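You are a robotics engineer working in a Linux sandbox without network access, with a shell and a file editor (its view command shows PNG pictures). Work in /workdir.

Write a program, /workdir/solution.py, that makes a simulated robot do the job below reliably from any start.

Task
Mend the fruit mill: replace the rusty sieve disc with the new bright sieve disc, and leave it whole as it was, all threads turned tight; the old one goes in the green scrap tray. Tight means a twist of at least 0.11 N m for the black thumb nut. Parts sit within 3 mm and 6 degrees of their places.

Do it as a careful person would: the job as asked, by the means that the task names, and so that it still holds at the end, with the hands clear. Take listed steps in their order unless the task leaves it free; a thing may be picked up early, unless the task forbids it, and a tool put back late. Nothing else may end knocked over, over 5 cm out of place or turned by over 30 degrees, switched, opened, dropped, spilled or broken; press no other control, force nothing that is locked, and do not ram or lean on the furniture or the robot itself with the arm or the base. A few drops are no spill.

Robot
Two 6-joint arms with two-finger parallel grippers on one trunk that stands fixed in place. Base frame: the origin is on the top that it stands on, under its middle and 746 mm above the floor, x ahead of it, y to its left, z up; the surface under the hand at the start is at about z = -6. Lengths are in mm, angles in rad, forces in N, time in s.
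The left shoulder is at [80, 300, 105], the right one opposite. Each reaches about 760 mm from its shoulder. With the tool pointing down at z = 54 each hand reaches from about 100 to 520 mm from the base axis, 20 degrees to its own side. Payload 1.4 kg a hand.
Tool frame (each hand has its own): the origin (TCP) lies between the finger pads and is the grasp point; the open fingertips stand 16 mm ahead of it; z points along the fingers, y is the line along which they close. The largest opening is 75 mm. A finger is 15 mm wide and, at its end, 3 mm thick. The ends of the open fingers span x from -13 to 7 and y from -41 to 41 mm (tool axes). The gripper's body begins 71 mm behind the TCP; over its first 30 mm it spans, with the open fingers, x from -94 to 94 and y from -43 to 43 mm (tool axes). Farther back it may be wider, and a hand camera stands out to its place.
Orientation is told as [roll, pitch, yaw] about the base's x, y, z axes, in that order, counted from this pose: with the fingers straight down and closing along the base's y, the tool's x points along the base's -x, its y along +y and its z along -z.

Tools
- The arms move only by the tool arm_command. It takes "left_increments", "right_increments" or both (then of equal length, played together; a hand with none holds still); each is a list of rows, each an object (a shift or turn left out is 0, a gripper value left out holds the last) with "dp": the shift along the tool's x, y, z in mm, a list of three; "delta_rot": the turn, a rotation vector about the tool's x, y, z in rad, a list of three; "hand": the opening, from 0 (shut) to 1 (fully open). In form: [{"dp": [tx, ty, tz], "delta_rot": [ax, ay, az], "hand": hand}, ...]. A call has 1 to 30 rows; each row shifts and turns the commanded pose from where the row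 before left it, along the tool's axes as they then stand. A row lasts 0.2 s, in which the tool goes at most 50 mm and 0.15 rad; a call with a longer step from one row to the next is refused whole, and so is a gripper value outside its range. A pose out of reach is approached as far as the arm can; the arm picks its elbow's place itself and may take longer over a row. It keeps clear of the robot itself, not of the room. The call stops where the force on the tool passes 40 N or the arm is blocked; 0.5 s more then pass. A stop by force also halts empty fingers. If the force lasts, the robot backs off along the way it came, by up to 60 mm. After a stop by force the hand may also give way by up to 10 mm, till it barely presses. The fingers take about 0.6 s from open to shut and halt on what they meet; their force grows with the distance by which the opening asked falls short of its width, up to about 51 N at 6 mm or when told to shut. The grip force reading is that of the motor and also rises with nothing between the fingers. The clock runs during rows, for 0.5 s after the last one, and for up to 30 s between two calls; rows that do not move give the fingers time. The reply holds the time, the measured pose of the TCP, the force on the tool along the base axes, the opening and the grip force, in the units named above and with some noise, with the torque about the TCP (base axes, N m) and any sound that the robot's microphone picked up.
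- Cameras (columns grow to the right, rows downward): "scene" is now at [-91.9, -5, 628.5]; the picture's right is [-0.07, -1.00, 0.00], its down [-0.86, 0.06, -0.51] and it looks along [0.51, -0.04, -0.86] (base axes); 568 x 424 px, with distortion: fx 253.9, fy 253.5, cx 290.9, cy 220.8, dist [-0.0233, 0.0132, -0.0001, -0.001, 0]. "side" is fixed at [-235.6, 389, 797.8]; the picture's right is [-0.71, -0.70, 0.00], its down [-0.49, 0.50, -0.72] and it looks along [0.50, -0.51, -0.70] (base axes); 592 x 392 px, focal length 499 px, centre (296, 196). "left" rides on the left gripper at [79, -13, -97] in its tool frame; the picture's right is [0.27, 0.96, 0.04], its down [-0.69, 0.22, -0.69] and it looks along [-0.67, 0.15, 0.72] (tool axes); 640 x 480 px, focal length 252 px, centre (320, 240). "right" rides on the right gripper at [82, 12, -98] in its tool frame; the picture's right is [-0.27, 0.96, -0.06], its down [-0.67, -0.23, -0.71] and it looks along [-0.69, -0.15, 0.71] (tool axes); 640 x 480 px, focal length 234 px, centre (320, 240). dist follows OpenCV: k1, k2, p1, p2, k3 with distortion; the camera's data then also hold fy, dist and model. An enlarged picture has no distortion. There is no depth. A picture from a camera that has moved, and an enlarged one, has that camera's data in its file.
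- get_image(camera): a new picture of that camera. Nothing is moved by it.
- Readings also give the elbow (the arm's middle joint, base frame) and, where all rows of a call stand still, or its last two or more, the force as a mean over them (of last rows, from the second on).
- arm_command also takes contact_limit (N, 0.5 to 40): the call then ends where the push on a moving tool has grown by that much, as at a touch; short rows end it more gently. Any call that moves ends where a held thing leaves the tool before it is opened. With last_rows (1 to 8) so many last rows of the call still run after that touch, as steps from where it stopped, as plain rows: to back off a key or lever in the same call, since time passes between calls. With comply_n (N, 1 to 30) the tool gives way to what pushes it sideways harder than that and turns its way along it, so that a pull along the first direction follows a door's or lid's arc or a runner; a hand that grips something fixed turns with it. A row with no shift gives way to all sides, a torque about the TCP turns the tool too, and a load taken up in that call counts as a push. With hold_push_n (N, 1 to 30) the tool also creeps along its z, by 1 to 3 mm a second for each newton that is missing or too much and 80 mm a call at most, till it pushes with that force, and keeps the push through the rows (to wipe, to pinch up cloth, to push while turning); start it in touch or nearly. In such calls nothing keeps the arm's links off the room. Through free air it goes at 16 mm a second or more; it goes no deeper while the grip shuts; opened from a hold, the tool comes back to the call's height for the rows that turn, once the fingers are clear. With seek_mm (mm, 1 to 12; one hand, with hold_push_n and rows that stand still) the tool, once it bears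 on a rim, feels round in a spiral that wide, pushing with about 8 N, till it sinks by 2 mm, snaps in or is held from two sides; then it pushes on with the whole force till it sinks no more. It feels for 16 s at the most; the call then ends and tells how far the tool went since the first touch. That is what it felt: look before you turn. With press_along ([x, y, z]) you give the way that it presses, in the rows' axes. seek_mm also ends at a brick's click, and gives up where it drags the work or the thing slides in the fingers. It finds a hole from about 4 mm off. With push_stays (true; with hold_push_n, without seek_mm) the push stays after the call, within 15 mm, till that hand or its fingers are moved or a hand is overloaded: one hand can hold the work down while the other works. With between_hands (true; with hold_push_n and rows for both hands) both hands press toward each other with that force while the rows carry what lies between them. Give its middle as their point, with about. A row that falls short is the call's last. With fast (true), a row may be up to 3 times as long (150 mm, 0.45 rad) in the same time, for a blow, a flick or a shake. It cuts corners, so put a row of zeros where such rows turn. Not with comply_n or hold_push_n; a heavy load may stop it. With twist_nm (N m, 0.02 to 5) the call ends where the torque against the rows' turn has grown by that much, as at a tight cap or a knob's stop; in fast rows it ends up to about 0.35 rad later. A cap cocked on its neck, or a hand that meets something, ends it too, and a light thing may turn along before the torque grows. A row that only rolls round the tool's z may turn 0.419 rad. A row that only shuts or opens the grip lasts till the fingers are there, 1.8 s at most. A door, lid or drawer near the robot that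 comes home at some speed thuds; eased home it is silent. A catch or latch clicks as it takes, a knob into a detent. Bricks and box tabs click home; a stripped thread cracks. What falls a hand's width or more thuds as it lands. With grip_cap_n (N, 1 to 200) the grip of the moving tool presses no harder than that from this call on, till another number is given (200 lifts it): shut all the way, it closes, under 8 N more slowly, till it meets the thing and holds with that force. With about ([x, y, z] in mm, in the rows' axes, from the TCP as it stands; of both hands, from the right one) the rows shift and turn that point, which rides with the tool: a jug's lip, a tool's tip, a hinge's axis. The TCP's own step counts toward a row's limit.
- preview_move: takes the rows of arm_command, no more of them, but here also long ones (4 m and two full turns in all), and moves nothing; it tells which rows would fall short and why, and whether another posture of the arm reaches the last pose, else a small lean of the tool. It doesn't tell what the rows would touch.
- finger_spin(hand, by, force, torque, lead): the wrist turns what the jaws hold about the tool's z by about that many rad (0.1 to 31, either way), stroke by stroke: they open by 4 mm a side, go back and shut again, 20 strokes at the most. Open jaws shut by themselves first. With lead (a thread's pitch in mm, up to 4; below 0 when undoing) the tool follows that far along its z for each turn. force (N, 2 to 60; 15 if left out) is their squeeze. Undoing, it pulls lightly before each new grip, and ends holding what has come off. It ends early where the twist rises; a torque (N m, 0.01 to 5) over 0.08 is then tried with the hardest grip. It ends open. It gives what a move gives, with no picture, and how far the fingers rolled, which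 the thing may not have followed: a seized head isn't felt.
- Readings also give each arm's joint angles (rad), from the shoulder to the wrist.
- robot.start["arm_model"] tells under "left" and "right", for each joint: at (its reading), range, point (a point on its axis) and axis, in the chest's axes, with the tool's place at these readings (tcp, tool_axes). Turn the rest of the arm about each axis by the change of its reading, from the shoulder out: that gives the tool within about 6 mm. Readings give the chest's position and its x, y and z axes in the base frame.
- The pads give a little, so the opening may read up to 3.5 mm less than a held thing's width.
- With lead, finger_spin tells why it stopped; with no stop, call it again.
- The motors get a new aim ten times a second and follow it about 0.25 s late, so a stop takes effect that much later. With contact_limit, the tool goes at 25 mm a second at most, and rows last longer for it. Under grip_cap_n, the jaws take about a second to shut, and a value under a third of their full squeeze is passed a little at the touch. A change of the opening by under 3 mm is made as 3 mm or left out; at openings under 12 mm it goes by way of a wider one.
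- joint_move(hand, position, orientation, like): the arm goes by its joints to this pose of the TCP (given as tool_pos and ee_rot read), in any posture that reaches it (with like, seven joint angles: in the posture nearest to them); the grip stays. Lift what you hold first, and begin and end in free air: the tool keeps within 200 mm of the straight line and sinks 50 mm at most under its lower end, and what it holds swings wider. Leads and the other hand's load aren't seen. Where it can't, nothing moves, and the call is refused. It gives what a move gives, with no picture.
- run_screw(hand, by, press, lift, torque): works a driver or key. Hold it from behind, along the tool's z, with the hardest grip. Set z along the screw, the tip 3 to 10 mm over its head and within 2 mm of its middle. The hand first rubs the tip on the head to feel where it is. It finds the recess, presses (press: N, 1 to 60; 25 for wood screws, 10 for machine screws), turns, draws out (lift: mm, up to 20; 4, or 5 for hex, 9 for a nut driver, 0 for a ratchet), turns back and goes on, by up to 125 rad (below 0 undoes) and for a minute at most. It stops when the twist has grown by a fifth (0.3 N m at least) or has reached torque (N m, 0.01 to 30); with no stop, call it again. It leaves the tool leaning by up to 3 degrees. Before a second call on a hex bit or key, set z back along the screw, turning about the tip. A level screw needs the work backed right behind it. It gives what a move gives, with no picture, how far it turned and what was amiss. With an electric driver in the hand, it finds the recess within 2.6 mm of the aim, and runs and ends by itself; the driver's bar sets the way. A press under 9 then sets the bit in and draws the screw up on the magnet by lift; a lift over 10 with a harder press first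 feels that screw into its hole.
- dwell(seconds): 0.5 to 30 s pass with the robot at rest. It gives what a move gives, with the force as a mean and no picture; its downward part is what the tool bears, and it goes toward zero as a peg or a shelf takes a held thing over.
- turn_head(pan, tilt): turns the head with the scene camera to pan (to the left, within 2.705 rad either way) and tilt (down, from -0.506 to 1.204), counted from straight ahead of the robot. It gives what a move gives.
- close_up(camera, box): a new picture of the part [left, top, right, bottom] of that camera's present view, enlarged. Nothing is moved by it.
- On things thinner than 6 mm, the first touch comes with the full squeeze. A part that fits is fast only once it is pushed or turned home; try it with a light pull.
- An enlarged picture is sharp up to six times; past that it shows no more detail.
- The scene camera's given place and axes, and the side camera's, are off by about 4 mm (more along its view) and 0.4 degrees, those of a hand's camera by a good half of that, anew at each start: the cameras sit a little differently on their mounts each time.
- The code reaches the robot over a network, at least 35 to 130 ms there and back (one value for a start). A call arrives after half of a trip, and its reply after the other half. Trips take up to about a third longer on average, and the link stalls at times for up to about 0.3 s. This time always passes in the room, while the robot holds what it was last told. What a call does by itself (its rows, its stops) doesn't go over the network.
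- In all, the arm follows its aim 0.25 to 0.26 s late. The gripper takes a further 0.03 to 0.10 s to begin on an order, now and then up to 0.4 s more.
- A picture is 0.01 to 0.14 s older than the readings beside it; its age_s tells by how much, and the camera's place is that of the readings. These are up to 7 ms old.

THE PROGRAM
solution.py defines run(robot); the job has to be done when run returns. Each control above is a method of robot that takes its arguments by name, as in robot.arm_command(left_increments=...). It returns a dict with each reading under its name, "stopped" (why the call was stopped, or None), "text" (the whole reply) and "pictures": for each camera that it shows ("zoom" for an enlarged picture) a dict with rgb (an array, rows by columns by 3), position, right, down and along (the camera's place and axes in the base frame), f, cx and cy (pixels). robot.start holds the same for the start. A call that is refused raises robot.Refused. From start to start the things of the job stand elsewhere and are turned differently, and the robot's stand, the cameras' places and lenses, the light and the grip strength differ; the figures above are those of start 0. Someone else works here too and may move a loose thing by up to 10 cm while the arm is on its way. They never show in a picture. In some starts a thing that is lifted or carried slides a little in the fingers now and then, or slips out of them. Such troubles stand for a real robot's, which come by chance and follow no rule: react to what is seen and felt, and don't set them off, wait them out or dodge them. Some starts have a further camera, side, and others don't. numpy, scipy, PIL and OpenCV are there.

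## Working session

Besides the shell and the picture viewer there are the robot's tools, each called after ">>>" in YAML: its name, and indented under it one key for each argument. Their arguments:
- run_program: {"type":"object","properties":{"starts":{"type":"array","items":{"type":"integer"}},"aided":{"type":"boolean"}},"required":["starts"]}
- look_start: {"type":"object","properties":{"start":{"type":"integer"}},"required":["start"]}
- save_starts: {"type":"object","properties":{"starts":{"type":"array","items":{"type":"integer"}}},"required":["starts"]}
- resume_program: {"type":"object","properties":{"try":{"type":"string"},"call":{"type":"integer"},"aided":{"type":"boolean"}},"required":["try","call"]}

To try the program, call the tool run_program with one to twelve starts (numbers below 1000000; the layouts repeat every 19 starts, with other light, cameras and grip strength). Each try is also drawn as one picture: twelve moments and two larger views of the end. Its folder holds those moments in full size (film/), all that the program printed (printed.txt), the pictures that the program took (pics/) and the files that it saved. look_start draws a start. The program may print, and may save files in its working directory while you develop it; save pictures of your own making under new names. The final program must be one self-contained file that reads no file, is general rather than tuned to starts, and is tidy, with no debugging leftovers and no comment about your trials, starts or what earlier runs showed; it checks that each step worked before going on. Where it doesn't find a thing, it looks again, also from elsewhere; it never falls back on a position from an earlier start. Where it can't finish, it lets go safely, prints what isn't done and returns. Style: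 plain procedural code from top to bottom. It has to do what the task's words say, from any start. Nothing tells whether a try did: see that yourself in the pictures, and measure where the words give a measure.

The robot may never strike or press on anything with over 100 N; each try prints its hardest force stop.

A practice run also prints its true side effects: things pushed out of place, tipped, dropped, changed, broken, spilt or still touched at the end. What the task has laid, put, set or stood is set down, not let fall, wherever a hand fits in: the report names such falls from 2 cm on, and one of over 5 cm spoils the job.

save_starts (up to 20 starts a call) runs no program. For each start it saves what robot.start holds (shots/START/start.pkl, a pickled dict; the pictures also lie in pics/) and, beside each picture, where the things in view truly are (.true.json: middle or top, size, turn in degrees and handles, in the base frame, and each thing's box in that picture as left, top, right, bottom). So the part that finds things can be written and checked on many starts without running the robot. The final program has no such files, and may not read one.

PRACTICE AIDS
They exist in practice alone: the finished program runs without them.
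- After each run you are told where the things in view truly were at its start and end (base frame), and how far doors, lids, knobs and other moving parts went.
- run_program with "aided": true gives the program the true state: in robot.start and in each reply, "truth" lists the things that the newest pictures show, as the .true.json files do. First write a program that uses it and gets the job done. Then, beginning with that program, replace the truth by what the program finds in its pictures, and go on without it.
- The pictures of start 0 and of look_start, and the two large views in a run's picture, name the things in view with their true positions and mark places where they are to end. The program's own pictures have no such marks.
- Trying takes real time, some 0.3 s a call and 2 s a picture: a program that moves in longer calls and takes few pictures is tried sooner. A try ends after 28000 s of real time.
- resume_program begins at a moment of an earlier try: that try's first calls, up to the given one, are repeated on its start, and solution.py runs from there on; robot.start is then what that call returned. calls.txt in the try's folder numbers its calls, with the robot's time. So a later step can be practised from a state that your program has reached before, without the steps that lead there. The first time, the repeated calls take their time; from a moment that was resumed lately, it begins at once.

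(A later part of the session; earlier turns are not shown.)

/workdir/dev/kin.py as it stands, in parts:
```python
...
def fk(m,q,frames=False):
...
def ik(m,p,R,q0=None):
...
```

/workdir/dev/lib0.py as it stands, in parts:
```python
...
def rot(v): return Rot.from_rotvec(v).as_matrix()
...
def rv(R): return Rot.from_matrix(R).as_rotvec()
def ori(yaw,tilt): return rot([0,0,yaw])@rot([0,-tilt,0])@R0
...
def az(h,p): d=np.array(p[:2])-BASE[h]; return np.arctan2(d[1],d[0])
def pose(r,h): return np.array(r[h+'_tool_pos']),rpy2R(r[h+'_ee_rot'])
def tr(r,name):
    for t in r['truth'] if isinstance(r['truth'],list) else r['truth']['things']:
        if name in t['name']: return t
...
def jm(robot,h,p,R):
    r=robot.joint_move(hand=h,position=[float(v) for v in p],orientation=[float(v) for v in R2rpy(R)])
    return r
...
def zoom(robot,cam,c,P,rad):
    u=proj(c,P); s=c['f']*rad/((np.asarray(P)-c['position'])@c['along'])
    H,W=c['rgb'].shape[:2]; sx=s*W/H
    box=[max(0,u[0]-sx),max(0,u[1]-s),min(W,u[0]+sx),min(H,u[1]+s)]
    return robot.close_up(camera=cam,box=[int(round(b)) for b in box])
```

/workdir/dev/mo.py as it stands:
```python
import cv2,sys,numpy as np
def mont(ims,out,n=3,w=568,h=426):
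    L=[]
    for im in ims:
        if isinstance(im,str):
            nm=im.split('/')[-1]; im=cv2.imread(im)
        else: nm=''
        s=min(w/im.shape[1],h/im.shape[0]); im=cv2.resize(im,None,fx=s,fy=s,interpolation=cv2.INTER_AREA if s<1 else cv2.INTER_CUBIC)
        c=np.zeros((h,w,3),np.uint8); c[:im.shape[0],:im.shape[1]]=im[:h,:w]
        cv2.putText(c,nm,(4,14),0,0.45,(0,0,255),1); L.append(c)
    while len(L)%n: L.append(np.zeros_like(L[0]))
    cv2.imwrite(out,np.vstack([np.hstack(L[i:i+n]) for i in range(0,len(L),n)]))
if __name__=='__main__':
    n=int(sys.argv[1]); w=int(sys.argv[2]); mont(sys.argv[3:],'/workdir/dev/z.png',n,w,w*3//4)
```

View /workdir/dev/z.png

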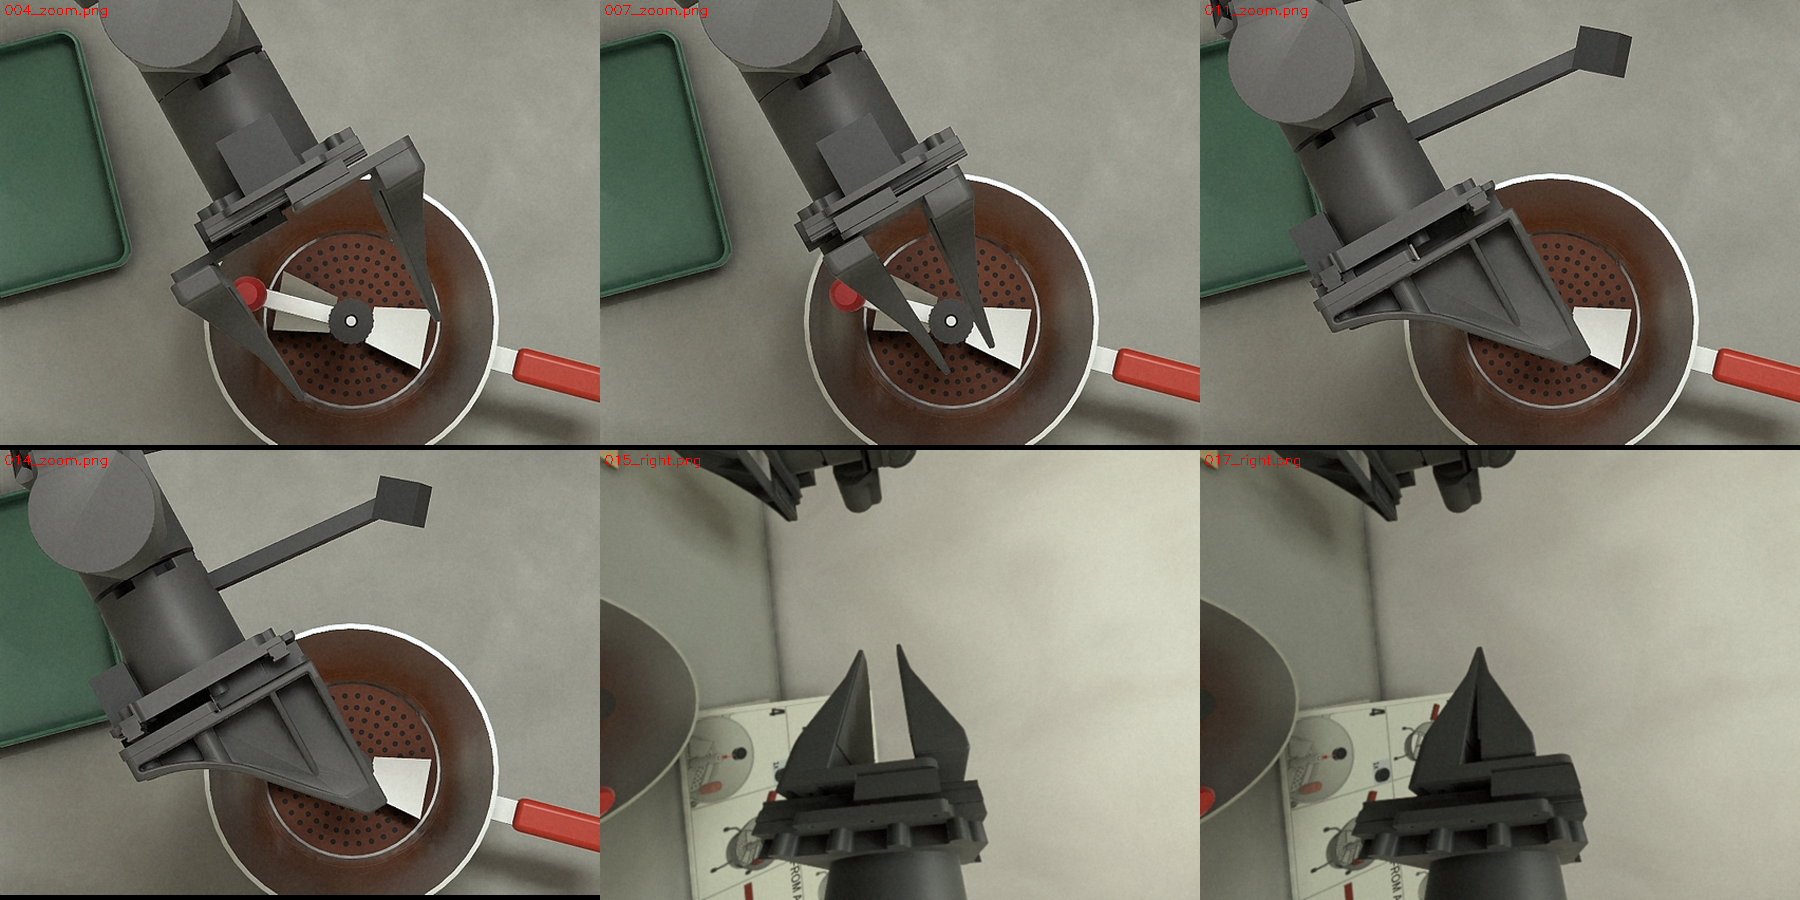

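```bash
cd /workdir; cat >> dev/lib0.py <<'E'
LOG=[]
def keep(tag,r,pic=None):
    e={k:v for k,v in r.items() if k not in('pictures','text')}; e['tag']=tag
    if pic is not None: e['pic']=pic
    LOG.append(e)
def dump():
    pickle.dump(LOG,open('log.pkl','wb'))
E
cat > dev/e3.py <<'E'
def run(robot):
    s=robot.start
    nut=np.array(tr(s,'nut')['centre']); keep('start',s)
    rng=np.random.default_rng(0)
    for h in ('left','right'):
        p0,Rs=pose(s,h)
        a=az(h,nut); u=np.array([np.cos(a),np.sin(a),0]); v=np.array([-u[1],u[0],0])
        for back,side,up,tilt,yaw in [(100,0,70,.35,0),(50,0,60,.3,0),(0,0,50,.25,0),(0,0,45,.22,.5),(0,0,45,.22,-.5),(0,0,45,.2,1.2),(0,0,45,.2,-1.2),(0,0,45,.25,0),(0,0,100,.45,0),(0,40,60,.3,0),(0,-40,60,.3,0),(160,0,20,.3,0),(140,0,40,.1,0)]:
            p=nut-u*back+v*side+[0,0,up]; R=ori(a,tilt)@rot([0,0,yaw])
            try: r=jm(robot,h,p,R)
            except robot.Refused as e: print(h,back,up,tilt,yaw,e); continue
            r=robot.dwell(seconds=1)
            c=robot.get_image(camera=h)['pictures'][h]
            keep((h,p,R),r,c)
            try:
                z=zoom(robot,h,c,nut-[0,0,30],110)['pictures']['zoom']; keep((h,p,R),r,z)
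            except robot.Refused as e: print(e)
        jm(robot,h,p0+[-100,0,40],ori(0,.2))
    c=s['pictures']['scene']
    keep('scene',s,zoom(robot,'scene',c,nut-[0,0,30],110)['pictures']['zoom'])
    dump()
E
cat dev/lib0.py dev/e3.py > solution.py
```

```text
(no output)
```

>>> run_program:
  starts: [1,16]
  aided: true

```text
start 1: the program ran to its end; ended at 84 s after 107 calls; force stops 0; side effects: none; picture: runs/005_start1/film.png
truly, at the start (base frame, mm): steel fruit mill middle [261.0, 45.0, 59.0], turned -116.0 degrees; bright sieve disc middle [304.0, 334.0, 14.0], turned 88.0 degrees; paddle crank middle [237.0, -5.0, 84.0], turned -116.0 degrees; black thumb nut middle [243.0, 7.0, 117.0], turned -116.0 degrees; rusty sieve disc middle [243.0, 7.0, 39.0], turned -116.0 degrees; scrap top [419.0, -267.0, 0.0], turned -73.0 degrees; green scrap tray middle [419.0, -267.0, 7.0], turned -73.0 degrees; sieve board middle [325.0, 330.0, 0.0], turned -102.0 degrees; fruit mill leaflet middle [636.0, -262.0, 128.0], turned -82.0 degrees
truly, at the end (base frame, mm): steel fruit mill middle [261.0, 45.0, 59.0], turned -116.0 degrees; bright sieve disc middle [304.0, 334.0, 14.0], turned 88.0 degrees; paddle crank middle [237.0, -5.0, 84.0], turned -116.0 degrees; black thumb nut middle [243.0, 7.0, 117.0], turned -116.0 degrees; rusty sieve disc middle [243.0, 7.0, 39.0], turned -116.0 degrees; scrap top [419.0, -267.0, 0.0], turned -73.0 degrees; sieve board middle [325.0, 330.0, 0.0], turned -102.0 degrees; green scrap tray middle [419.0, -267.0, 7.0], turned -73.0 degrees; fruit mill leaflet middle [636.0, -262.0, 128.0], turned -82.0 degrees

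start 16: the program ran to its end; ended at 81 s after 107 calls; force stops 0; side effects: none; picture: runs/005_start16/film.png
truly, at the start (base frame, mm): steel fruit mill middle [328.0, 9.0, 55.0], turned -89.0 degrees; bright sieve disc middle [346.0, 327.0, 10.0], turned -15.0 degrees; paddle crank middle [329.0, -46.0, 80.0], turned -89.0 degrees; black thumb nut middle [329.0, -33.0, 113.0], turned -89.0 degrees; rusty sieve disc middle [329.0, -33.0, 35.0], turned -89.0 degrees; scrap top [300.0, -306.0, -4.0], turned -60.0 degrees; sieve board middle [340.0, 341.0, -4.0], turned -89.0 degrees; green scrap tray middle [300.0, -306.0, 3.0], turned -60.0 degrees; fruit mill leaflet middle [583.0, -254.0, 125.0], turned -86.0 degrees
truly, at the end (base frame, mm): steel fruit mill middle [328.0, 9.0, 55.0], turned -89.0 degrees; bright sieve disc middle [346.0, 327.0, 10.0], turned -15.0 degrees; paddle crank middle [329.0, -46.0, 80.0], turned -89.0 degrees; black thumb nut middle [329.0, -33.0, 113.0], turned -89.0 degrees; rusty sieve disc middle [329.0, -33.0, 35.0], turned -89.0 degrees; scrap top [300.0, -306.0, -4.0], turned -60.0 degrees; green scrap tray middle [300.0, -306.0, 3.0], turned -60.0 degrees; sieve board middle [340.0, 341.0, -4.0], turned -89.0 degrees; fruit mill leaflet middle [583.0, -254.0, 125.0], turned -86.0 degrees
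```

```bash
cd /workdir; ls runs/005_start1; cat runs/005_start1/printed.txt runs/005_start16/printed.txt | cut -c1-250; Z=($(ls runs/005_start1/pics/*zoom.png)); echo ${#Z[@]}; python3 dev/mo.py 3 640 ${Z[1]} ${Z[2]} ${Z[5]} ${Z[15]} ${Z[18]} ${Z[24]}
```

```text
calls.txt
film
film.png
log.pkl
pics
printed.txt
solution.py
27
```

View /workdir/dev/z.png

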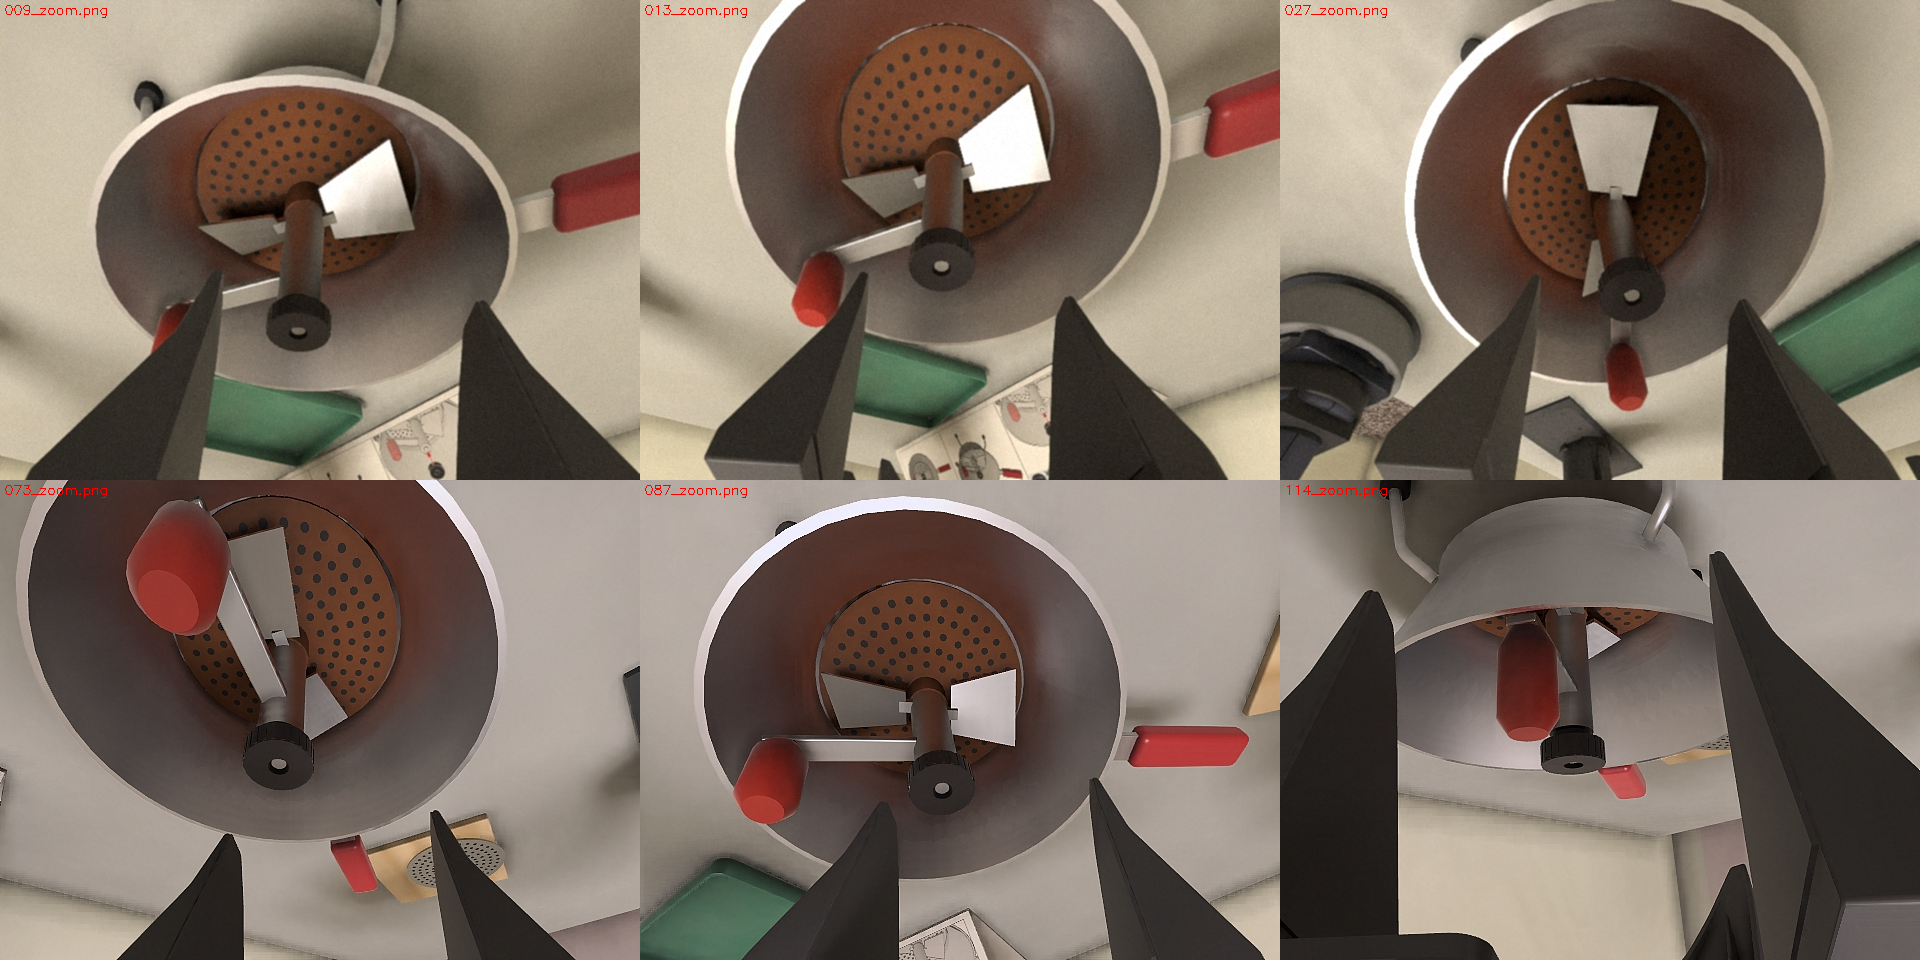

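```bash
cd /workdir; cat > dev/v0.py <<'E'
import numpy as np, cv2, pickle
from scipy.optimize import least_squares
from lib0 import *
from kin import fk,ik
def camR(c):
    u,_,v=np.linalg.svd(np.array([c['right'],c['down'],c['along']]).T); return u@v
def pr(c,P): return np.stack([c['cx']+c['f']*P[...,0]/P[...,2],c['cy']+c['f']*P[...,1]/P[...,2]],-1)
def ring(r,z,n=120):
    a=np.arange(n)*2*np.pi/n
    return np.c_[r*np.cos(a),r*np.sin(a),np.full(n,z)],np.c_[-np.sin(a),np.cos(a),np.zeros(n)]
def samp(img,U):
    return cv2.remap(img,U[...,0].astype(np.float32)-.5,U[...,1].astype(np.float32)-.5,cv2.INTER_LINEAR,borderMode=cv2.BORDER_REPLICATE)
def normals(c,R,t,P,T):
    u=pr(c,P@R.T+t); d=pr(c,(P+T*.1)@R.T+t)-u; d/=np.linalg.norm(d,axis=1)[:,None]
    n=np.c_[-d[:,1],d[:,0]]
    out=np.c_[T[:,1],-T[:,0],T[:,2]]
    s=np.sign((n*(pr(c,(P+out*.1)@R.T+t)-u)).sum(1))
    return u,n*s[:,None],d
def edges(c,img,R,t,P,T,w,pol):
    u,n,d=normals(c,R,t,P,T)
    s=np.arange(-w-1,w+1.01,.5)
    prof=sum(samp(img,u[:,None]+n[:,None]*s[None,:,None]+k*d[:,None]) for k in(-2,-1,0,1,2))/5
    g=prof[:,2:]-prof[:,:-2]
    g=np.linalg.norm(g,axis=2) if pol==0 else np.maximum(pol*g.sum(2)/1.7,0)
    s=s[1:-1]
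    k=np.argmax((g*np.exp(-.5*(s/w)**2))[:,1:-1],1)+1; i=np.arange(len(u))
    a,b,cc=g[i,k-1],g[i,k],g[i,k+1]
    off=s[k]+.25*np.clip((a-cc)/np.minimum(a-2*b+cc,-1e-6),-1,1)
    H,W=img.shape[:2]
    ok=(u[:,0]>3)&(u[:,0]<W-3)&(u[:,1]>3)&(u[:,1]<H-3)&(b>2.5)&(b>=a)&(b>=cc)
    return u+n*off[:,None],n,ok
def coarse(c,img,R,t,model,span):
    g=cv2.GaussianBlur(img.mean(2),(0,0),2.0); gx=cv2.Sobel(g,cv2.CV_32F,1,0)/8; gy=cv2.Sobel(g,cv2.CV_32F,0,1)/8
    best=None
    a=np.arange(-span,span+1e-6,2.0/c['f'])
    def search(A,B):
        sc=np.zeros((len(A),len(B)))
        P,T=model; X=P@R.T+t; u,n,d=normals(c,R,t,P,T)
        for i,x in enumerate(A):
            Rs=Rot.from_rotvec(np.c_[np.full(len(B),x),B,np.zeros(len(B))]).as_matrix()
            U=pr(c,np.einsum('kij,nj->kni',Rs,X))
            sc[i]=np.clip(samp(gx,U)*n[:,0]+samp(gy,U)*n[:,1],-2,5).mean(1)
        i,j=np.unravel_index(sc.argmax(),sc.shape); return A[i],B[j],sc.max()
    x,y,s=search(a[::2],a[::2])
    Q=rot([x,y,0]); return Q@R,Q@t,s
def refine(c,img,R,t,rings,ws=(14,10,7,5,3,2)):
    for w in ws:
        D=[]
        for r,z,pol in rings:
            P,T=ring(r,z); e,n,ok=edges(c,img,R,t,P,T,w,pol); D.append((P[ok],e[ok],n[ok]))
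        P,e,n=[np.concatenate(x) for x in zip(*D)]
        f=lambda x:((pr(c,P@(R@rot([x[3],x[4],0])).T+t+x[:3])-e)*n).sum(1)
        x=least_squares(f,np.zeros(5),loss='cauchy',f_scale=w/5,x_scale=[1,1,1,.01,.01]).x
        res=f(x); R=R@rot([x[3],x[4],0]); t=t+x[:3]
    return R,t,res,D
def draw(c,R,t,rings):
    im=c['rgb'][:,:,::-1].copy()
    for r,z,*_ in rings:
        for u in pr(c,ring(r,z,60)[0]@R.T+t): cv2.circle(im,(int((u[0]-.5)*16),int((u[1]-.5)*16)),12,(0,255,0),-1,cv2.LINE_AA,4)
    return im
E
cat > dev/f1.py <<'E'
import sys; sys.path.insert(0,'dev')
from v0 import *
from mo import mont
out=[];ims=[]
for st in(1,16):
    L=pickle.load(open(f'runs/005_start{st}/log.pkl','rb'))
    nut=tr(L[0],'nut')['centre']; z0=tr(L[0],'steel')['foot_top_z'][0]
    M=np.array([nut[0],nut[1],z0])
    for k,e in enumerate(L[1:]):
        c=e['pic']
        if k%2==0 and e['tag']!='scene': continue
        img=cv2.GaussianBlur(c['rgb'].astype(np.float32),(0,0),.8)
        Rc=camR(c); R=Rc.T; t=Rc.T@(M-c['position'])
        R1,t1,s=coarse(c,img,R,t,ring(93,96),.14)
        R2,t2,res,D=refine(c,img,R1,t1,[(93,96,1)])
        print(st,k,round(s,2),len(res),np.median(np.abs(res)).round(2),'cam err',-R2.T@t2-(c['position']-M),np.degrees(rv(R2.T@Rc.T)))
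        ims.append(draw(c,R2,t2,[(93,96),(96,96),(58,36),(14,128)]))
        out.append((st,e,R2,t2,M))
pickle.dump(out,open('dev/f1.pkl','wb'))
mont([ims[i] for i in(1,2,5,15,18,26)],'dev/z.png',3,640,480)
E
python3 dev/f1.py | awk 'NR<=27'
```

```text
1 1 1.58 75 0.09 cam err [-7.41 10.11  0.8 ] [2.52 1.73 1.87]
1 3 1.63 50 0.26 cam err [1.18 0.04 3.1 ] [4.13 2.15 0.95]
1 5 1.72 81 0.08 cam err [-3.27  8.6   0.71] [2.73 1.67 1.42]
1 7 1.79 84 0.09 cam err [ 0.86 13.18  0.81] [ 2.92  1.47 -0.14]
1 9 2.81 79 0.09 cam err [-4.05  1.22  0.22] [2.74 1.54 2.68]
1 11 2.14 49 0.43 cam err [-5.53  9.86 -3.32] [ 3.17 -1.89 -2.35]
1 13 2.78 82 0.07 cam err [ 1.78 -2.34 -2.91] [2.69 1.64 2.31]
1 15 1.61 90 0.09 cam err [-2.87  9.07  0.93] [2.69 1.66 1.02]
1 17 2.55 73 0.08 cam err [-3.95  9.48  0.09] [2.76 1.98 1.12]
1 19 2.0 75 0.07 cam err [-1.3   9.2   1.01] [2.56 1.92 0.31]
1 21 2.42 80 0.08 cam err [-4.9   7.9  -0.28] [2.95 1.31 1.05]
1 23 1.73 36 0.2 cam err [  4.    -6.56 -11.32] [ 4.78 -0.54  2.28]
1 25 1.74 40 0.16 cam err [-3.51  0.2  -7.89] [ 3.53 -0.4   2.44]
1 27 2.22 88 0.33 cam err [-6.1  -6.17 -1.23] [ 2.77 -0.92  3.19]
1 29 2.44 110 0.12 cam err [-8.79 -5.52 -3.8 ] [ 3.29 -1.15  3.57]
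1 31 2.87 96 0.08 cam err [-10.77  -3.28  -4.65] [ 3.28 -1.15  4.15]
1 33 2.57 94 0.06 cam err [-14.15  -2.38  -2.4 ] [ 3.19 -1.37  4.02]
1 35 3.09 78 0.08 cam err [-7.49 -0.61 -5.22] [ 3.4  -0.85  2.83]
1 37 1.52 103 0.08 cam err [-19.55   2.46   2.24] [ 3.01 -1.62  3.45]
1 39 2.64 70 0.35 cam err [-12.08   6.2   -0.83] [ 1.84 -1.78 -0.1 ]
1 41 2.84 93 0.07 cam err [-9.67 -3.57 -4.81] [ 3.22 -1.24  4.19]
1 43 2.96 88 0.06 cam err [-8.71 -3.68 -2.65] [ 3.15 -1.11  4.17]
1 45 2.83 86 0.07 cam err [-12.26  -5.78  -4.13] [ 3.25 -0.69  4.38]
1 47 3.05 86 0.08 cam err [-6.73 -0.52 -3.93] [ 3.13 -1.59  3.1 ]
1 49 1.23 47 0.24 cam err [  2.85   6.09 -17.98] [ 3.41 -2.7   1.28]
1 51 1.06 24 0.52 cam err [ 2.79 -6.76  1.81] [7.99 0.61 3.07]
1 52 2.86 119 0.07 cam err [-12.    -8.18  12.49] [-0.14  0.1  -0.14]
```

View /workdir/dev/z.png

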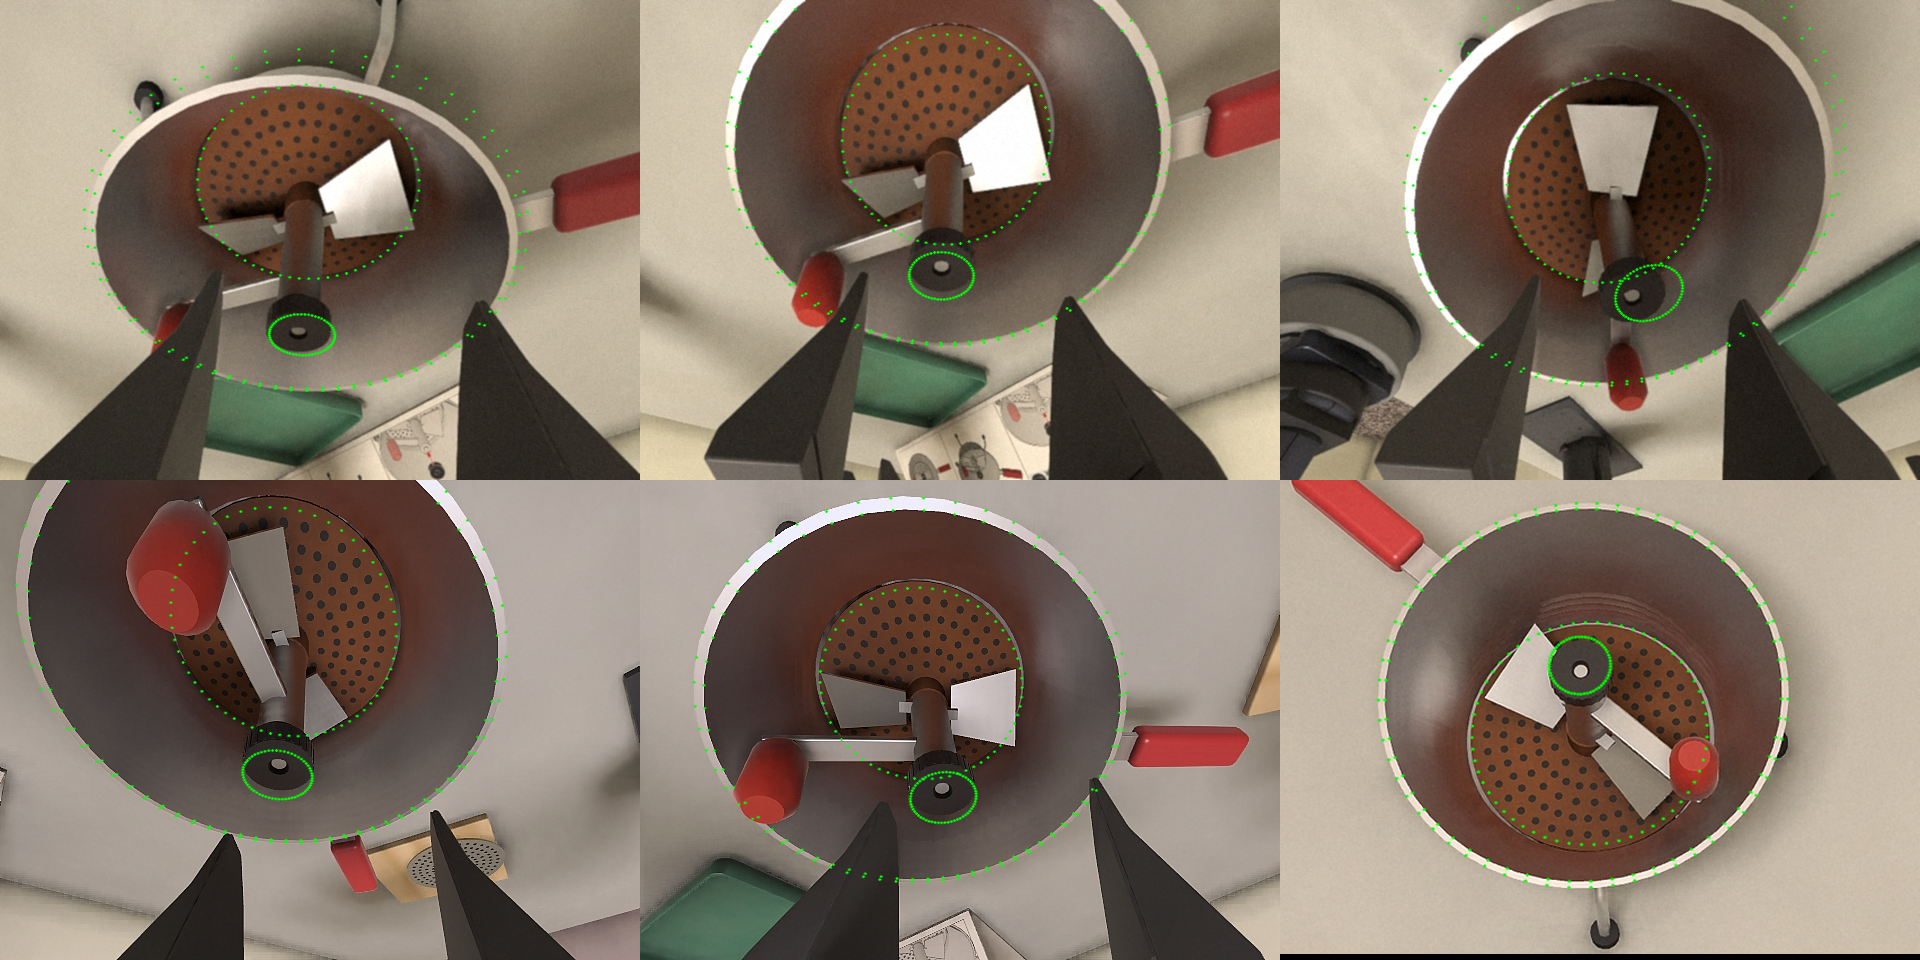

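```bash
cd /workdir; cat > dev/f2.py <<'E'
import sys; sys.path.insert(0,'dev')
from v0 import *
from mo import mont
out=pickle.load(open('dev/f1.pkl','rb'))
g=np.array([93,101,96,36.,14,58,4])
def rings(g): return [(g[0],g[1],1),(g[2],g[1],-1),(g[5],g[3],0),(g[4],128,0),(g[6],128,0)]
V=[]
for st,e,R,t,M in out:
    c=e['pic']; img=cv2.GaussianBlur(c['rgb'].astype(np.float32),(0,0),.8)
    R,t,res,D=refine(c,img,R,t,[(93,96,1)],(2,))
    if np.median(np.abs(res))<.13 and len(res)>70: V.append([c,img,R,t+R@[0,0,-5],st,e,M])
print(len(V))
from scipy.sparse import lil_matrix
for w in(4,3,2,2):
    O=[]
    for i,(c,img,R,t,*_) in enumerate(V):
        for k,(r,z,pol) in enumerate(rings(g)[:4]):
            P,T=ring(r,z,120 if r>30 else 40); e,n,ok=edges(c,img,R,t,P,T,w,pol)
            cam=-R.T@t
            if k==3: ok&=((P[:,:2]@cam[:2])<=0.3*r*np.linalg.norm(cam[:2]))
            O.append((i,k,P[ok,:2]/r,e[ok],n[ok]))
    def f(x):
        gg=g.copy(); gg[:5]=x[:5]; rs=rings(gg); res=[]
        for i,k,U,e,n in O:
            c,_,R,t,*_=V[i]; y=x[5+5*i:10+5*i]
            P=np.c_[U*rs[k][0],np.full(len(U),rs[k][1])]
            res.append(((pr(c,P@(R@rot([y[3],y[4],0])).T+t+y[:3])-e)*n).sum(1))
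        return np.r_[np.concatenate(res),(x[3]-36)*100]
    x0=np.r_[g[:5],np.zeros(5*len(V))]
    S=lil_matrix((len(f(x0)),len(x0)));a=0
    for i,k,U,e,n in O: S[a:a+len(U),:5]=1;S[a:a+len(U),5+5*i:10+5*i]=1;a+=len(U)
    S[-1,3]=1
    x=least_squares(f,x0,loss='cauchy',f_scale=w/5,jac_sparsity=S,x_scale='jac',max_nfev=30).x
    g[:5]=x[:5]
    for i,v in enumerate(V):
        y=x[5+5*i:10+5*i]; v[2]=v[2]@rot([y[3],y[4],0]); v[3]=v[3]+y[:3]
    print(g,np.median(np.abs(f(x))))
ims=[draw(v[0],v[2],v[3],rings(g)) for v in V]
mont([cv2.resize(ims[i][100:400,120:520],None,fx=2,fy=2,interpolation=cv2.INTER_CUBIC) for i in(1,11,14,17)],'dev/z.png',2,800,600)
E
time python3 dev/f2.py
```

```text
41
[ 92.8  101.19  95.99  36.37  14.2   58.     4.  ] 0.4205911862763967
[ 92.71 101.37  95.91  36.95  14.28  58.     4.  ] 0.2484876220896192
[ 92.68 101.47  95.87  37.09  14.3   58.     4.  ] 0.15873342400542528
[ 92.64 101.54  95.84  37.18  14.33  58.     4.  ] 0.1411834129496263
real	0m6.570s
user	0m7.939s
sys	0m0.168s
```

View /workdir/dev/z.png

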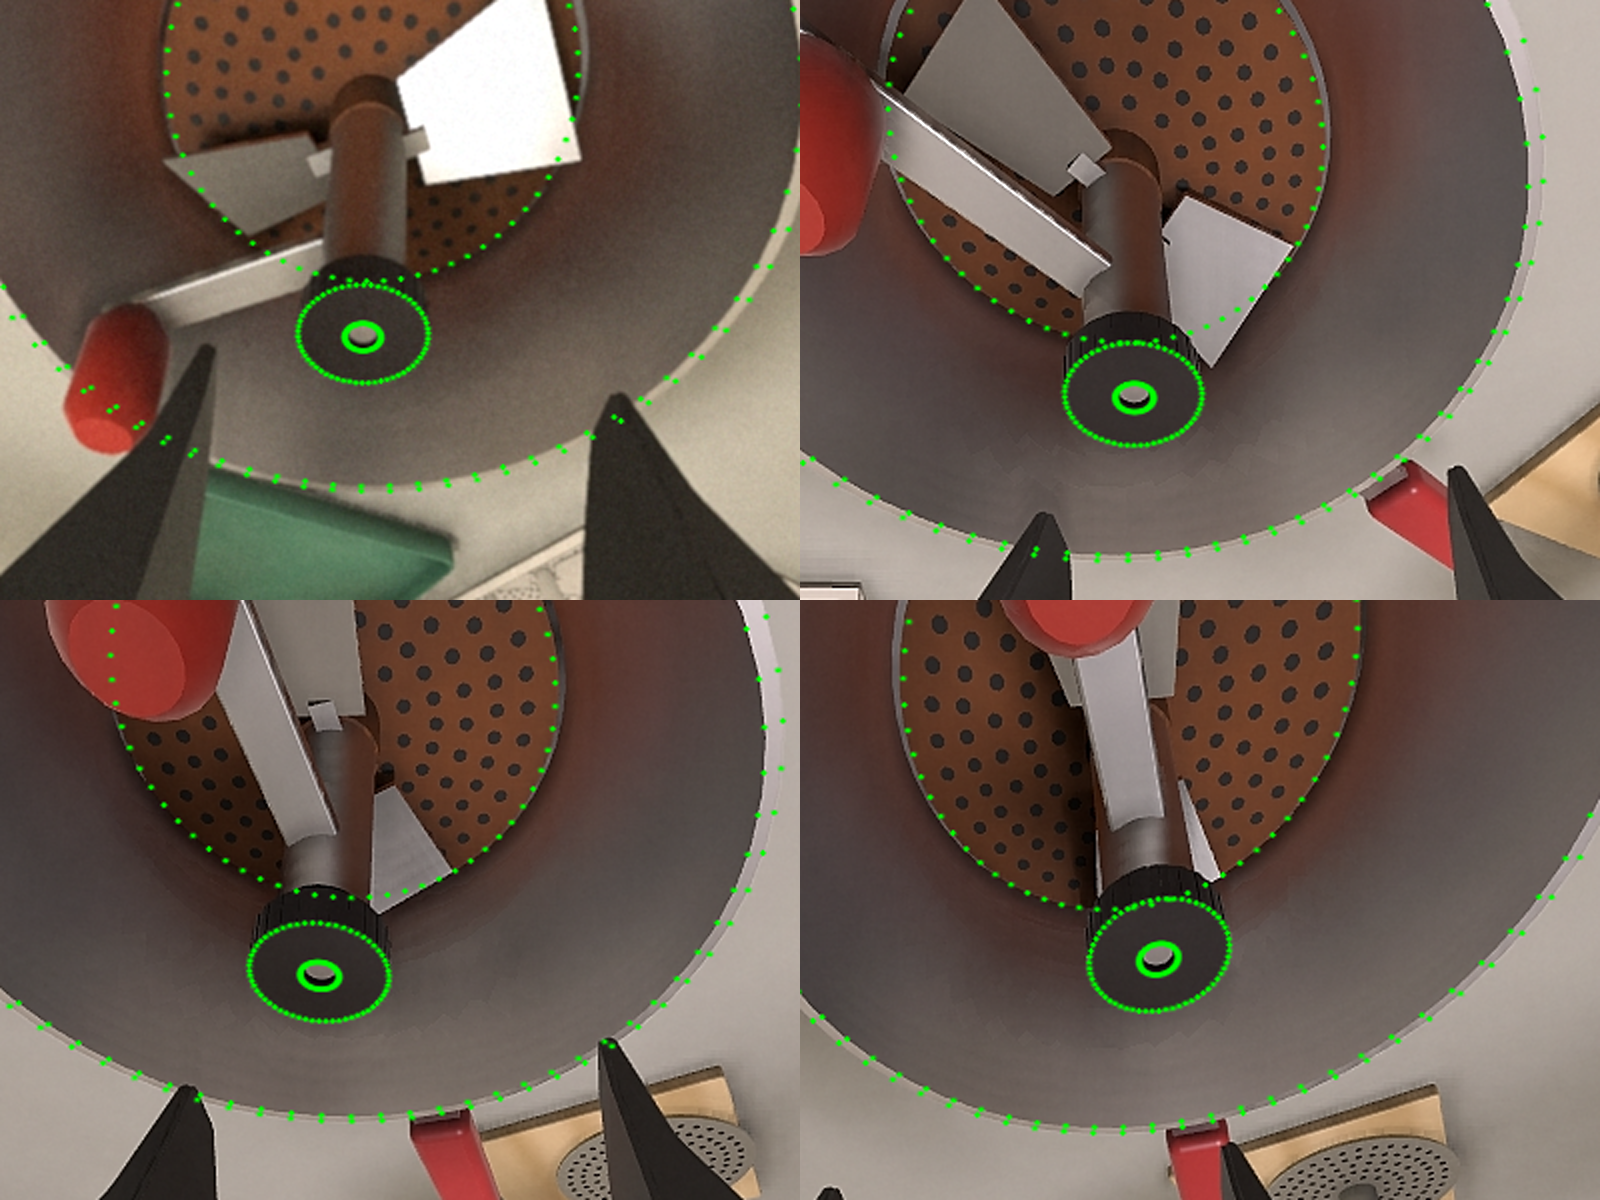

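```bash
cd /workdir; cat >> dev/v0.py <<'E'
RIM=[(92.7,101.6,1),(95.85,101.6,0)]
def locate(c,img,R,t,rings,span=.14,K=4):
    g=cv2.GaussianBlur(np.log(img.mean(2)+15),(0,0),2.5); gx=cv2.Sobel(g,cv2.CV_32F,1,0)*12; gy=cv2.Sobel(g,cv2.CV_32F,0,1)*12
    a=np.arange(-span,span+1e-6,4.0/c['f'])
    A=np.stack(np.meshgrid(a,a,[0],indexing='ij'),-1).reshape(-1,3); Rs=Rot.from_rotvec(A).as_matrix()
    P,T=ring(*rings[0][:2],90); ctr=R@[0,0,rings[0][1]]+t
    H=[]
    for s in(.91,.94,.97,1,1.03,1.06,1.09):
        ts=t+ctr*(s-1); u,n,d=normals(c,R,ts,P,T)
        U=pr(c,np.einsum('kij,nj->kni',Rs,P@R.T+ts))
        sc=np.clip(samp(gx,U)*n[:,0]+samp(gy,U)*n[:,1],-1,3).mean(1)
        k=sc.argmax(); H.append((sc[k],Rs[k]@R,Rs[k]@ts))
    H.sort(key=lambda h:-h[0]); best=None
    for s,R1,t1 in H[:K]:
        R2,t2,res,D=refine(c,img,R1,t1,rings[:1],(12,8,6,4))
        R2,t2,res,D=refine(c,img,R2,t2,rings,(3,2))
        n=(np.abs(res)<.6).sum()
        if best is None or n>best[0]: best=(n,R2,t2)
    return best
E
cat > dev/f3.py <<'E'
import sys; sys.path.insert(0,'dev')
from v0 import *
out=[]
for st in(1,16):
    L=pickle.load(open(f'runs/005_start{st}/log.pkl','rb'))
    nut=tr(L[0],'nut')['centre']; z0=tr(L[0],'steel')['foot_top_z'][0]
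    M=np.array([nut[0],nut[1],z0]); ns=[]
    for k,e in enumerate(L[1:]):
        c=e['pic']
        if e['tag']=='scene': continue
        img=cv2.GaussianBlur(c['rgb'].astype(np.float32),(0,0),.8)
        Rc=camR(c); R=Rc.T; t=Rc.T@(M-c['position'])
        n,R2,t2=locate(c,img,R,t,RIM); ns.append(int(n))
        out.append((st,k,e,R2,t2,M,n,L[0]['arm_model']))
    print(ns)
pickle.dump(out,open('dev/f3.pkl','wb'))
E
time python3 dev/f3.py
cat > dev/f4.py <<'E'
import sys; sys.path.insert(0,'dev')
from v0 import *
from kin import J
out=pickle.load(open('dev/f3.pkl','rb'))
def grav(m,q):
    p,R,P,A=fk(m,q,True)
    pts=[(1.5,(P[1]+P[2])/2,1),(1.0,(P[2]+P[3])/2,2),(.45,P[3]*.5+P[4]*.5,3),(.4,P[5],4),(.7,P[5]+R[:,2]*50,5)]
    return np.array([sum(np.cross(c-P[j],[0,0,-9.81e-3*w])@A[j] for w,c,k in pts if k>=j) for j in range(6)])
for st in(1,16):
  for h in('left','right'):
    D=[]
    for s,k,e,R,t,M,n,am in out:
        if s!=st or e['tag'][0]!=h or k%2==0 or n<90: continue
        m=am[h]; p,Rt=pose(e,h); q,err,_=ik(m,p,Rt,np.array(e[h+'_joint angles'])[J]); c=e['pic']
        D.append((q,Rt.T@(c['position']-p),Rt.T@camR(c),R@[0,0,101.6]+t,R[:,2],grav(m,q),M))
    def f(x,use):
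        r=[]
        for q,pc,Rc,ctr,ax,g,M in D:
            p,R=fk(m,q+x[:6]+use*x[6:12]*g)
            C=p+R@(pc+x[12:15]); RC=R@rot(x[15:18])@Rc
            r+= [C+RC@ctr-(M+[0,0,101.6]+x[18:21]), (RC@ax)[:2]*200]
        return np.r_[np.concatenate(r),x[:6]*5,x[6:12]*5,x[12:15]*.2,x[15:18]*100,x[18:21]*.5]
    for use in(0,1):
        x=least_squares(f,np.zeros(21),args=(use,)).x; r=f(x,use)[:5*len(D)].reshape(-1,5)
        print(st,h,len(D),'off',np.degrees(x[:6]),'sag',np.degrees(x[6:12]),'cam',x[12:15],'rms',r.std(0))
    print(r.T.round(1))
print(np.array([d[5] for d in D]).T)
E
python3 dev/f4.py
```

```text
[128, 165, 130, 172, 114, 128, 123, 128, 109, 131, 124, 132, 117, 149, 121, 143, 92, 111, 106, 127, 106, 124, 55, 72, 59, 82, 147, 193, 163, 211, 152, 177, 170, 159, 128, 159, 163, 175, 137, 156, 167, 176, 113, 165, 158, 166, 130, 166, 72, 73, 49, 49]
[149, 166, 157, 179, 167, 164, 169, 171, 178, 164, 177, 151, 179, 171, 166, 165, 136, 143, 144, 154, 166, 134, 86, 100, 90, 95, 144, 161, 138, 169, 137, 149, 136, 141, 129, 148, 148, 139, 156, 151, 146, 146, 116, 135, 124, 126, 125, 145, 87, 83, 56, 103]
1 left 11 off [-1.31  1.16 -1.26  3.39  0.5   1.39] sag [ 0. -0. -0.  0.  0. -0.] cam [ 4.76 -4.01 -2.69] rms [0.83 0.73 0.5  0.28 0.2 ]
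1 left 11 off [-1.31  1.22  5.04  3.22  0.47  1.32] sag [ 0.   -0.02 -1.19  0.78  8.82 -0.  ] cam [ 4.95 -4.04 -1.1 ] rms [0.66 0.64 0.39 0.28 0.31]
[[ 1.2  0.6 -0.6 -0.7 -0.4  0.1  0.3 -0.3  0.1 -1.   0.8]
 [-1.3 -0.9 -0.1  0.3  0.3 -0.3  0.   0.   0.3  0.4  1.2]
 [ 0.1  0.5  0.1 -0.1 -0.5  0.7 -0.2 -0.1 -0.4 -0.6  0.3]
 [ 0.2 -0.1 -0.2  0.2  0.6 -0.1 -0.1 -0.3 -0.1  0.   0.5]
 [-0.5 -0.3 -0.   0.2  0.2  0.3  0.3 -0.2  0.  -0.2  0.6]]
1 right 11 off [ 1.98 -0.15 -0.68 -2.39 -0.57  0.34] sag [ 0.  0. -0. -0.  0.  0.] cam [ 7.16  0.87 -4.64] rms [1.02 0.68 0.8  0.21 0.25]
1 right 11 off [ 1.98 -2.02  2.71 -2.71 -0.6   0.25] sag [-0.    0.13 -0.48  0.65 10.3   0.  ] cam [ 6.63  0.88 -2.41] rms [0.97 0.64 0.48 0.44 0.4 ]
[[ 1.   1.4  0.8 -0.6 -0.1  0.3  0.1 -0.1 -0.5  0.5 -2.5]
 [ 1.7  0.7 -0.4 -0.3 -0.5 -0.1 -0.   0.2 -0.6 -0.2 -0.1]
 [-0.7 -0.   0.3  0.   0.4  0.1  0.7  0.3 -0.8  0.5 -0.6]
 [-1.  -0.3  0.3  0.3 -0.2  0.   0.1  0.8  0.1  0.5  0. ]
 [-0.7 -0.4  0.1  0.4  0.4  0.1 -0.3 -0.1 -0.  -0.4  0.7]]
16 left 13 off [ 0.32 -0.3   0.8  -2.03 -1.    4.51] sag [ 0. -0. -0. -0. -0.  0.] cam [-3.04 -1.15  1.55] rms [1.18 0.72 0.91 0.6  0.29]
16 left 13 off [ 0.33 -1.48  3.7  -2.33 -0.98  4.58] sag [-0.    0.05 -0.37 -0.03  8.19  0.  ] cam [-3.4  -1.15  1.66] rms [1.16 0.65 0.75 0.53 0.6 ]
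[[ 2.2  1.4  1.  -0.6 -0.3 -0.2 -0.3 -0.9 -0.4 -1.9  1.8 -1.3 -0.1]
 [-0.   0.5  0.5 -0.4 -0.7  0.4 -0.2 -0.5 -0.3 -1.1  1.5  0.2 -0.6]
 [-1.5 -0.7  0.4  0.3  0.1  1.3  0.5  0.2 -1.4 -0.1  0.2  0.8  0.1]
 [-0.7 -0.4 -0.1 -0.2  0.5 -0.2  0.1 -0.2 -0.4  0.3  0.   1.1  1.1]
 [ 0.4  0.  -0.4 -0.6 -0.3  0.  -0.3 -0.7  0.1 -0.4  0.1  1.5  1. ]]
16 right 12 off [ 0.04  0.5   0.76 -0.08  0.8  -1.46] sag [ 0. -0.  0. -0. -0.  0.] cam [ 0.8   2.07 -2.16] rms [0.9  0.82 0.57 0.25 0.34]
16 right 12 off [ 0.03  0.56  1.33 -0.03  0.77 -1.53] sag [-0.   -0.01 -0.11 -0.07  6.63  0.  ] cam [ 0.95  2.11 -2.32] rms [0.84 0.77 0.57 0.22 0.45]
[[ 1.6  0.4 -0.5 -0.2 -0.3 -0.3 -0.5 -0.1  0.2 -0.  -1.8  1.3]
 [ 1.1  0.2 -0.4 -0.8 -1.1 -0.2 -0.1 -0.3  0.1 -0.7  0.3  1.8]
 [ 0.2  0.2 -0.2 -0.6 -0.1  0.4  1.3 -0.3 -0.6  0.4 -0.9 -0.1]
 [-0.1 -0.1 -0.2  0.1 -0.1  0.  -0.5  0.4  0.   0.1  0.1  0.3]
 [ 0.2  0.2  0.2  0.   0.2 -0.4 -0.3 -0.5 -0.7 -0.8  0.4  0.7]]
[[ 0.    0.    0.    0.    0.    0.    0.    0.    0.    0.    0.    0.  ]
 [ 4.71  6.54  8.52  8.51  8.5   8.19  8.17  8.38  7.43  8.28  8.29  4.82]
 [ 5.59  5.57  5.46  5.44  5.44  5.4   5.41  5.46  5.56  5.51  5.51  5.31]
 [ 0.66  0.58  0.5   0.49  0.49  0.39  0.39  0.49  0.78  0.58  0.58  0.26]
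 [ 0.01  0.01  0.    0.01 -0.    0.01 -0.01 -0.   -0.01 -0.01  0.02  0.01]
 [-0.   -0.   -0.    0.   -0.    0.   -0.   -0.   -0.   -0.   -0.   -0.  ]]
real	0m9.847s
user	0m9.761s
sys	0m0.339s
```

```bash
cd /workdir; cat > dev/f5.py <<'E'
import sys; sys.path.insert(0,'dev')
from v0 import *
out=pickle.load(open('dev/f3.pkl','rb'))
rings=[(92.7,101.6,1),(95.85,101.6,0),(58,37.2,0),(14.3,128,0)]
for st in(1,16):
  for h in('left','right'):
    O=[];V=[]
    for s,k,e,R,t,M,n,am in out:
        if s!=st or e['tag'][0]!=h or k%2==0 or n<105: continue
        c=e['pic']; img=cv2.GaussianBlur(c['rgb'].astype(np.float32),(0,0),.8)
        R,t,res,D=refine(c,img,R,t,rings,(3,2))
        V.append((c,R,t,*[np.concatenate(x) for x in zip(*D)]))
    def f(x):
        res=[]
        for i,(c,R,t,P,e,n) in enumerate(V):
            y=x[4+5*i:9+5*i]; X=P@(R@rot([y[3],y[4],0])).T+t+y[:3]
            xy=X[:,:2]/X[:,2:]; xy=xy*(1+x[0]+x[3]*(xy**2).sum(1)[:,None])+x[1:3]
            res.append(((xy*c['f']+[c['cx'],c['cy']]-e)*n).sum(1))
        return np.concatenate(res)
    x0=np.zeros(4+5*len(V)); o=least_squares(f,x0,loss='cauchy',f_scale=.3,x_scale='jac',max_nfev=40)
    print(st,h,'f%,cx%,cy%,k1%',o.x[:4]*100,np.median(np.abs(f(x0))).round(3),np.median(np.abs(o.fun)).round(3))
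E
time python3 dev/f5.py
```

```text
1 left f%,cx%,cy%,k1% [ 0.49 -0.08  0.79 -0.03] 0.141 0.137
1 right f%,cx%,cy%,k1% [ 0.06  0.01  0.34 -0.04] 0.116 0.111
16 left f%,cx%,cy%,k1% [ 0.22 -0.09  0.46 -0.11] 0.132 0.129
16 right f%,cx%,cy%,k1% [ 0.32  0.06  0.51 -0.05] 0.127 0.123
real	0m2.598s
user	0m4.797s
sys	0m0.076s
```

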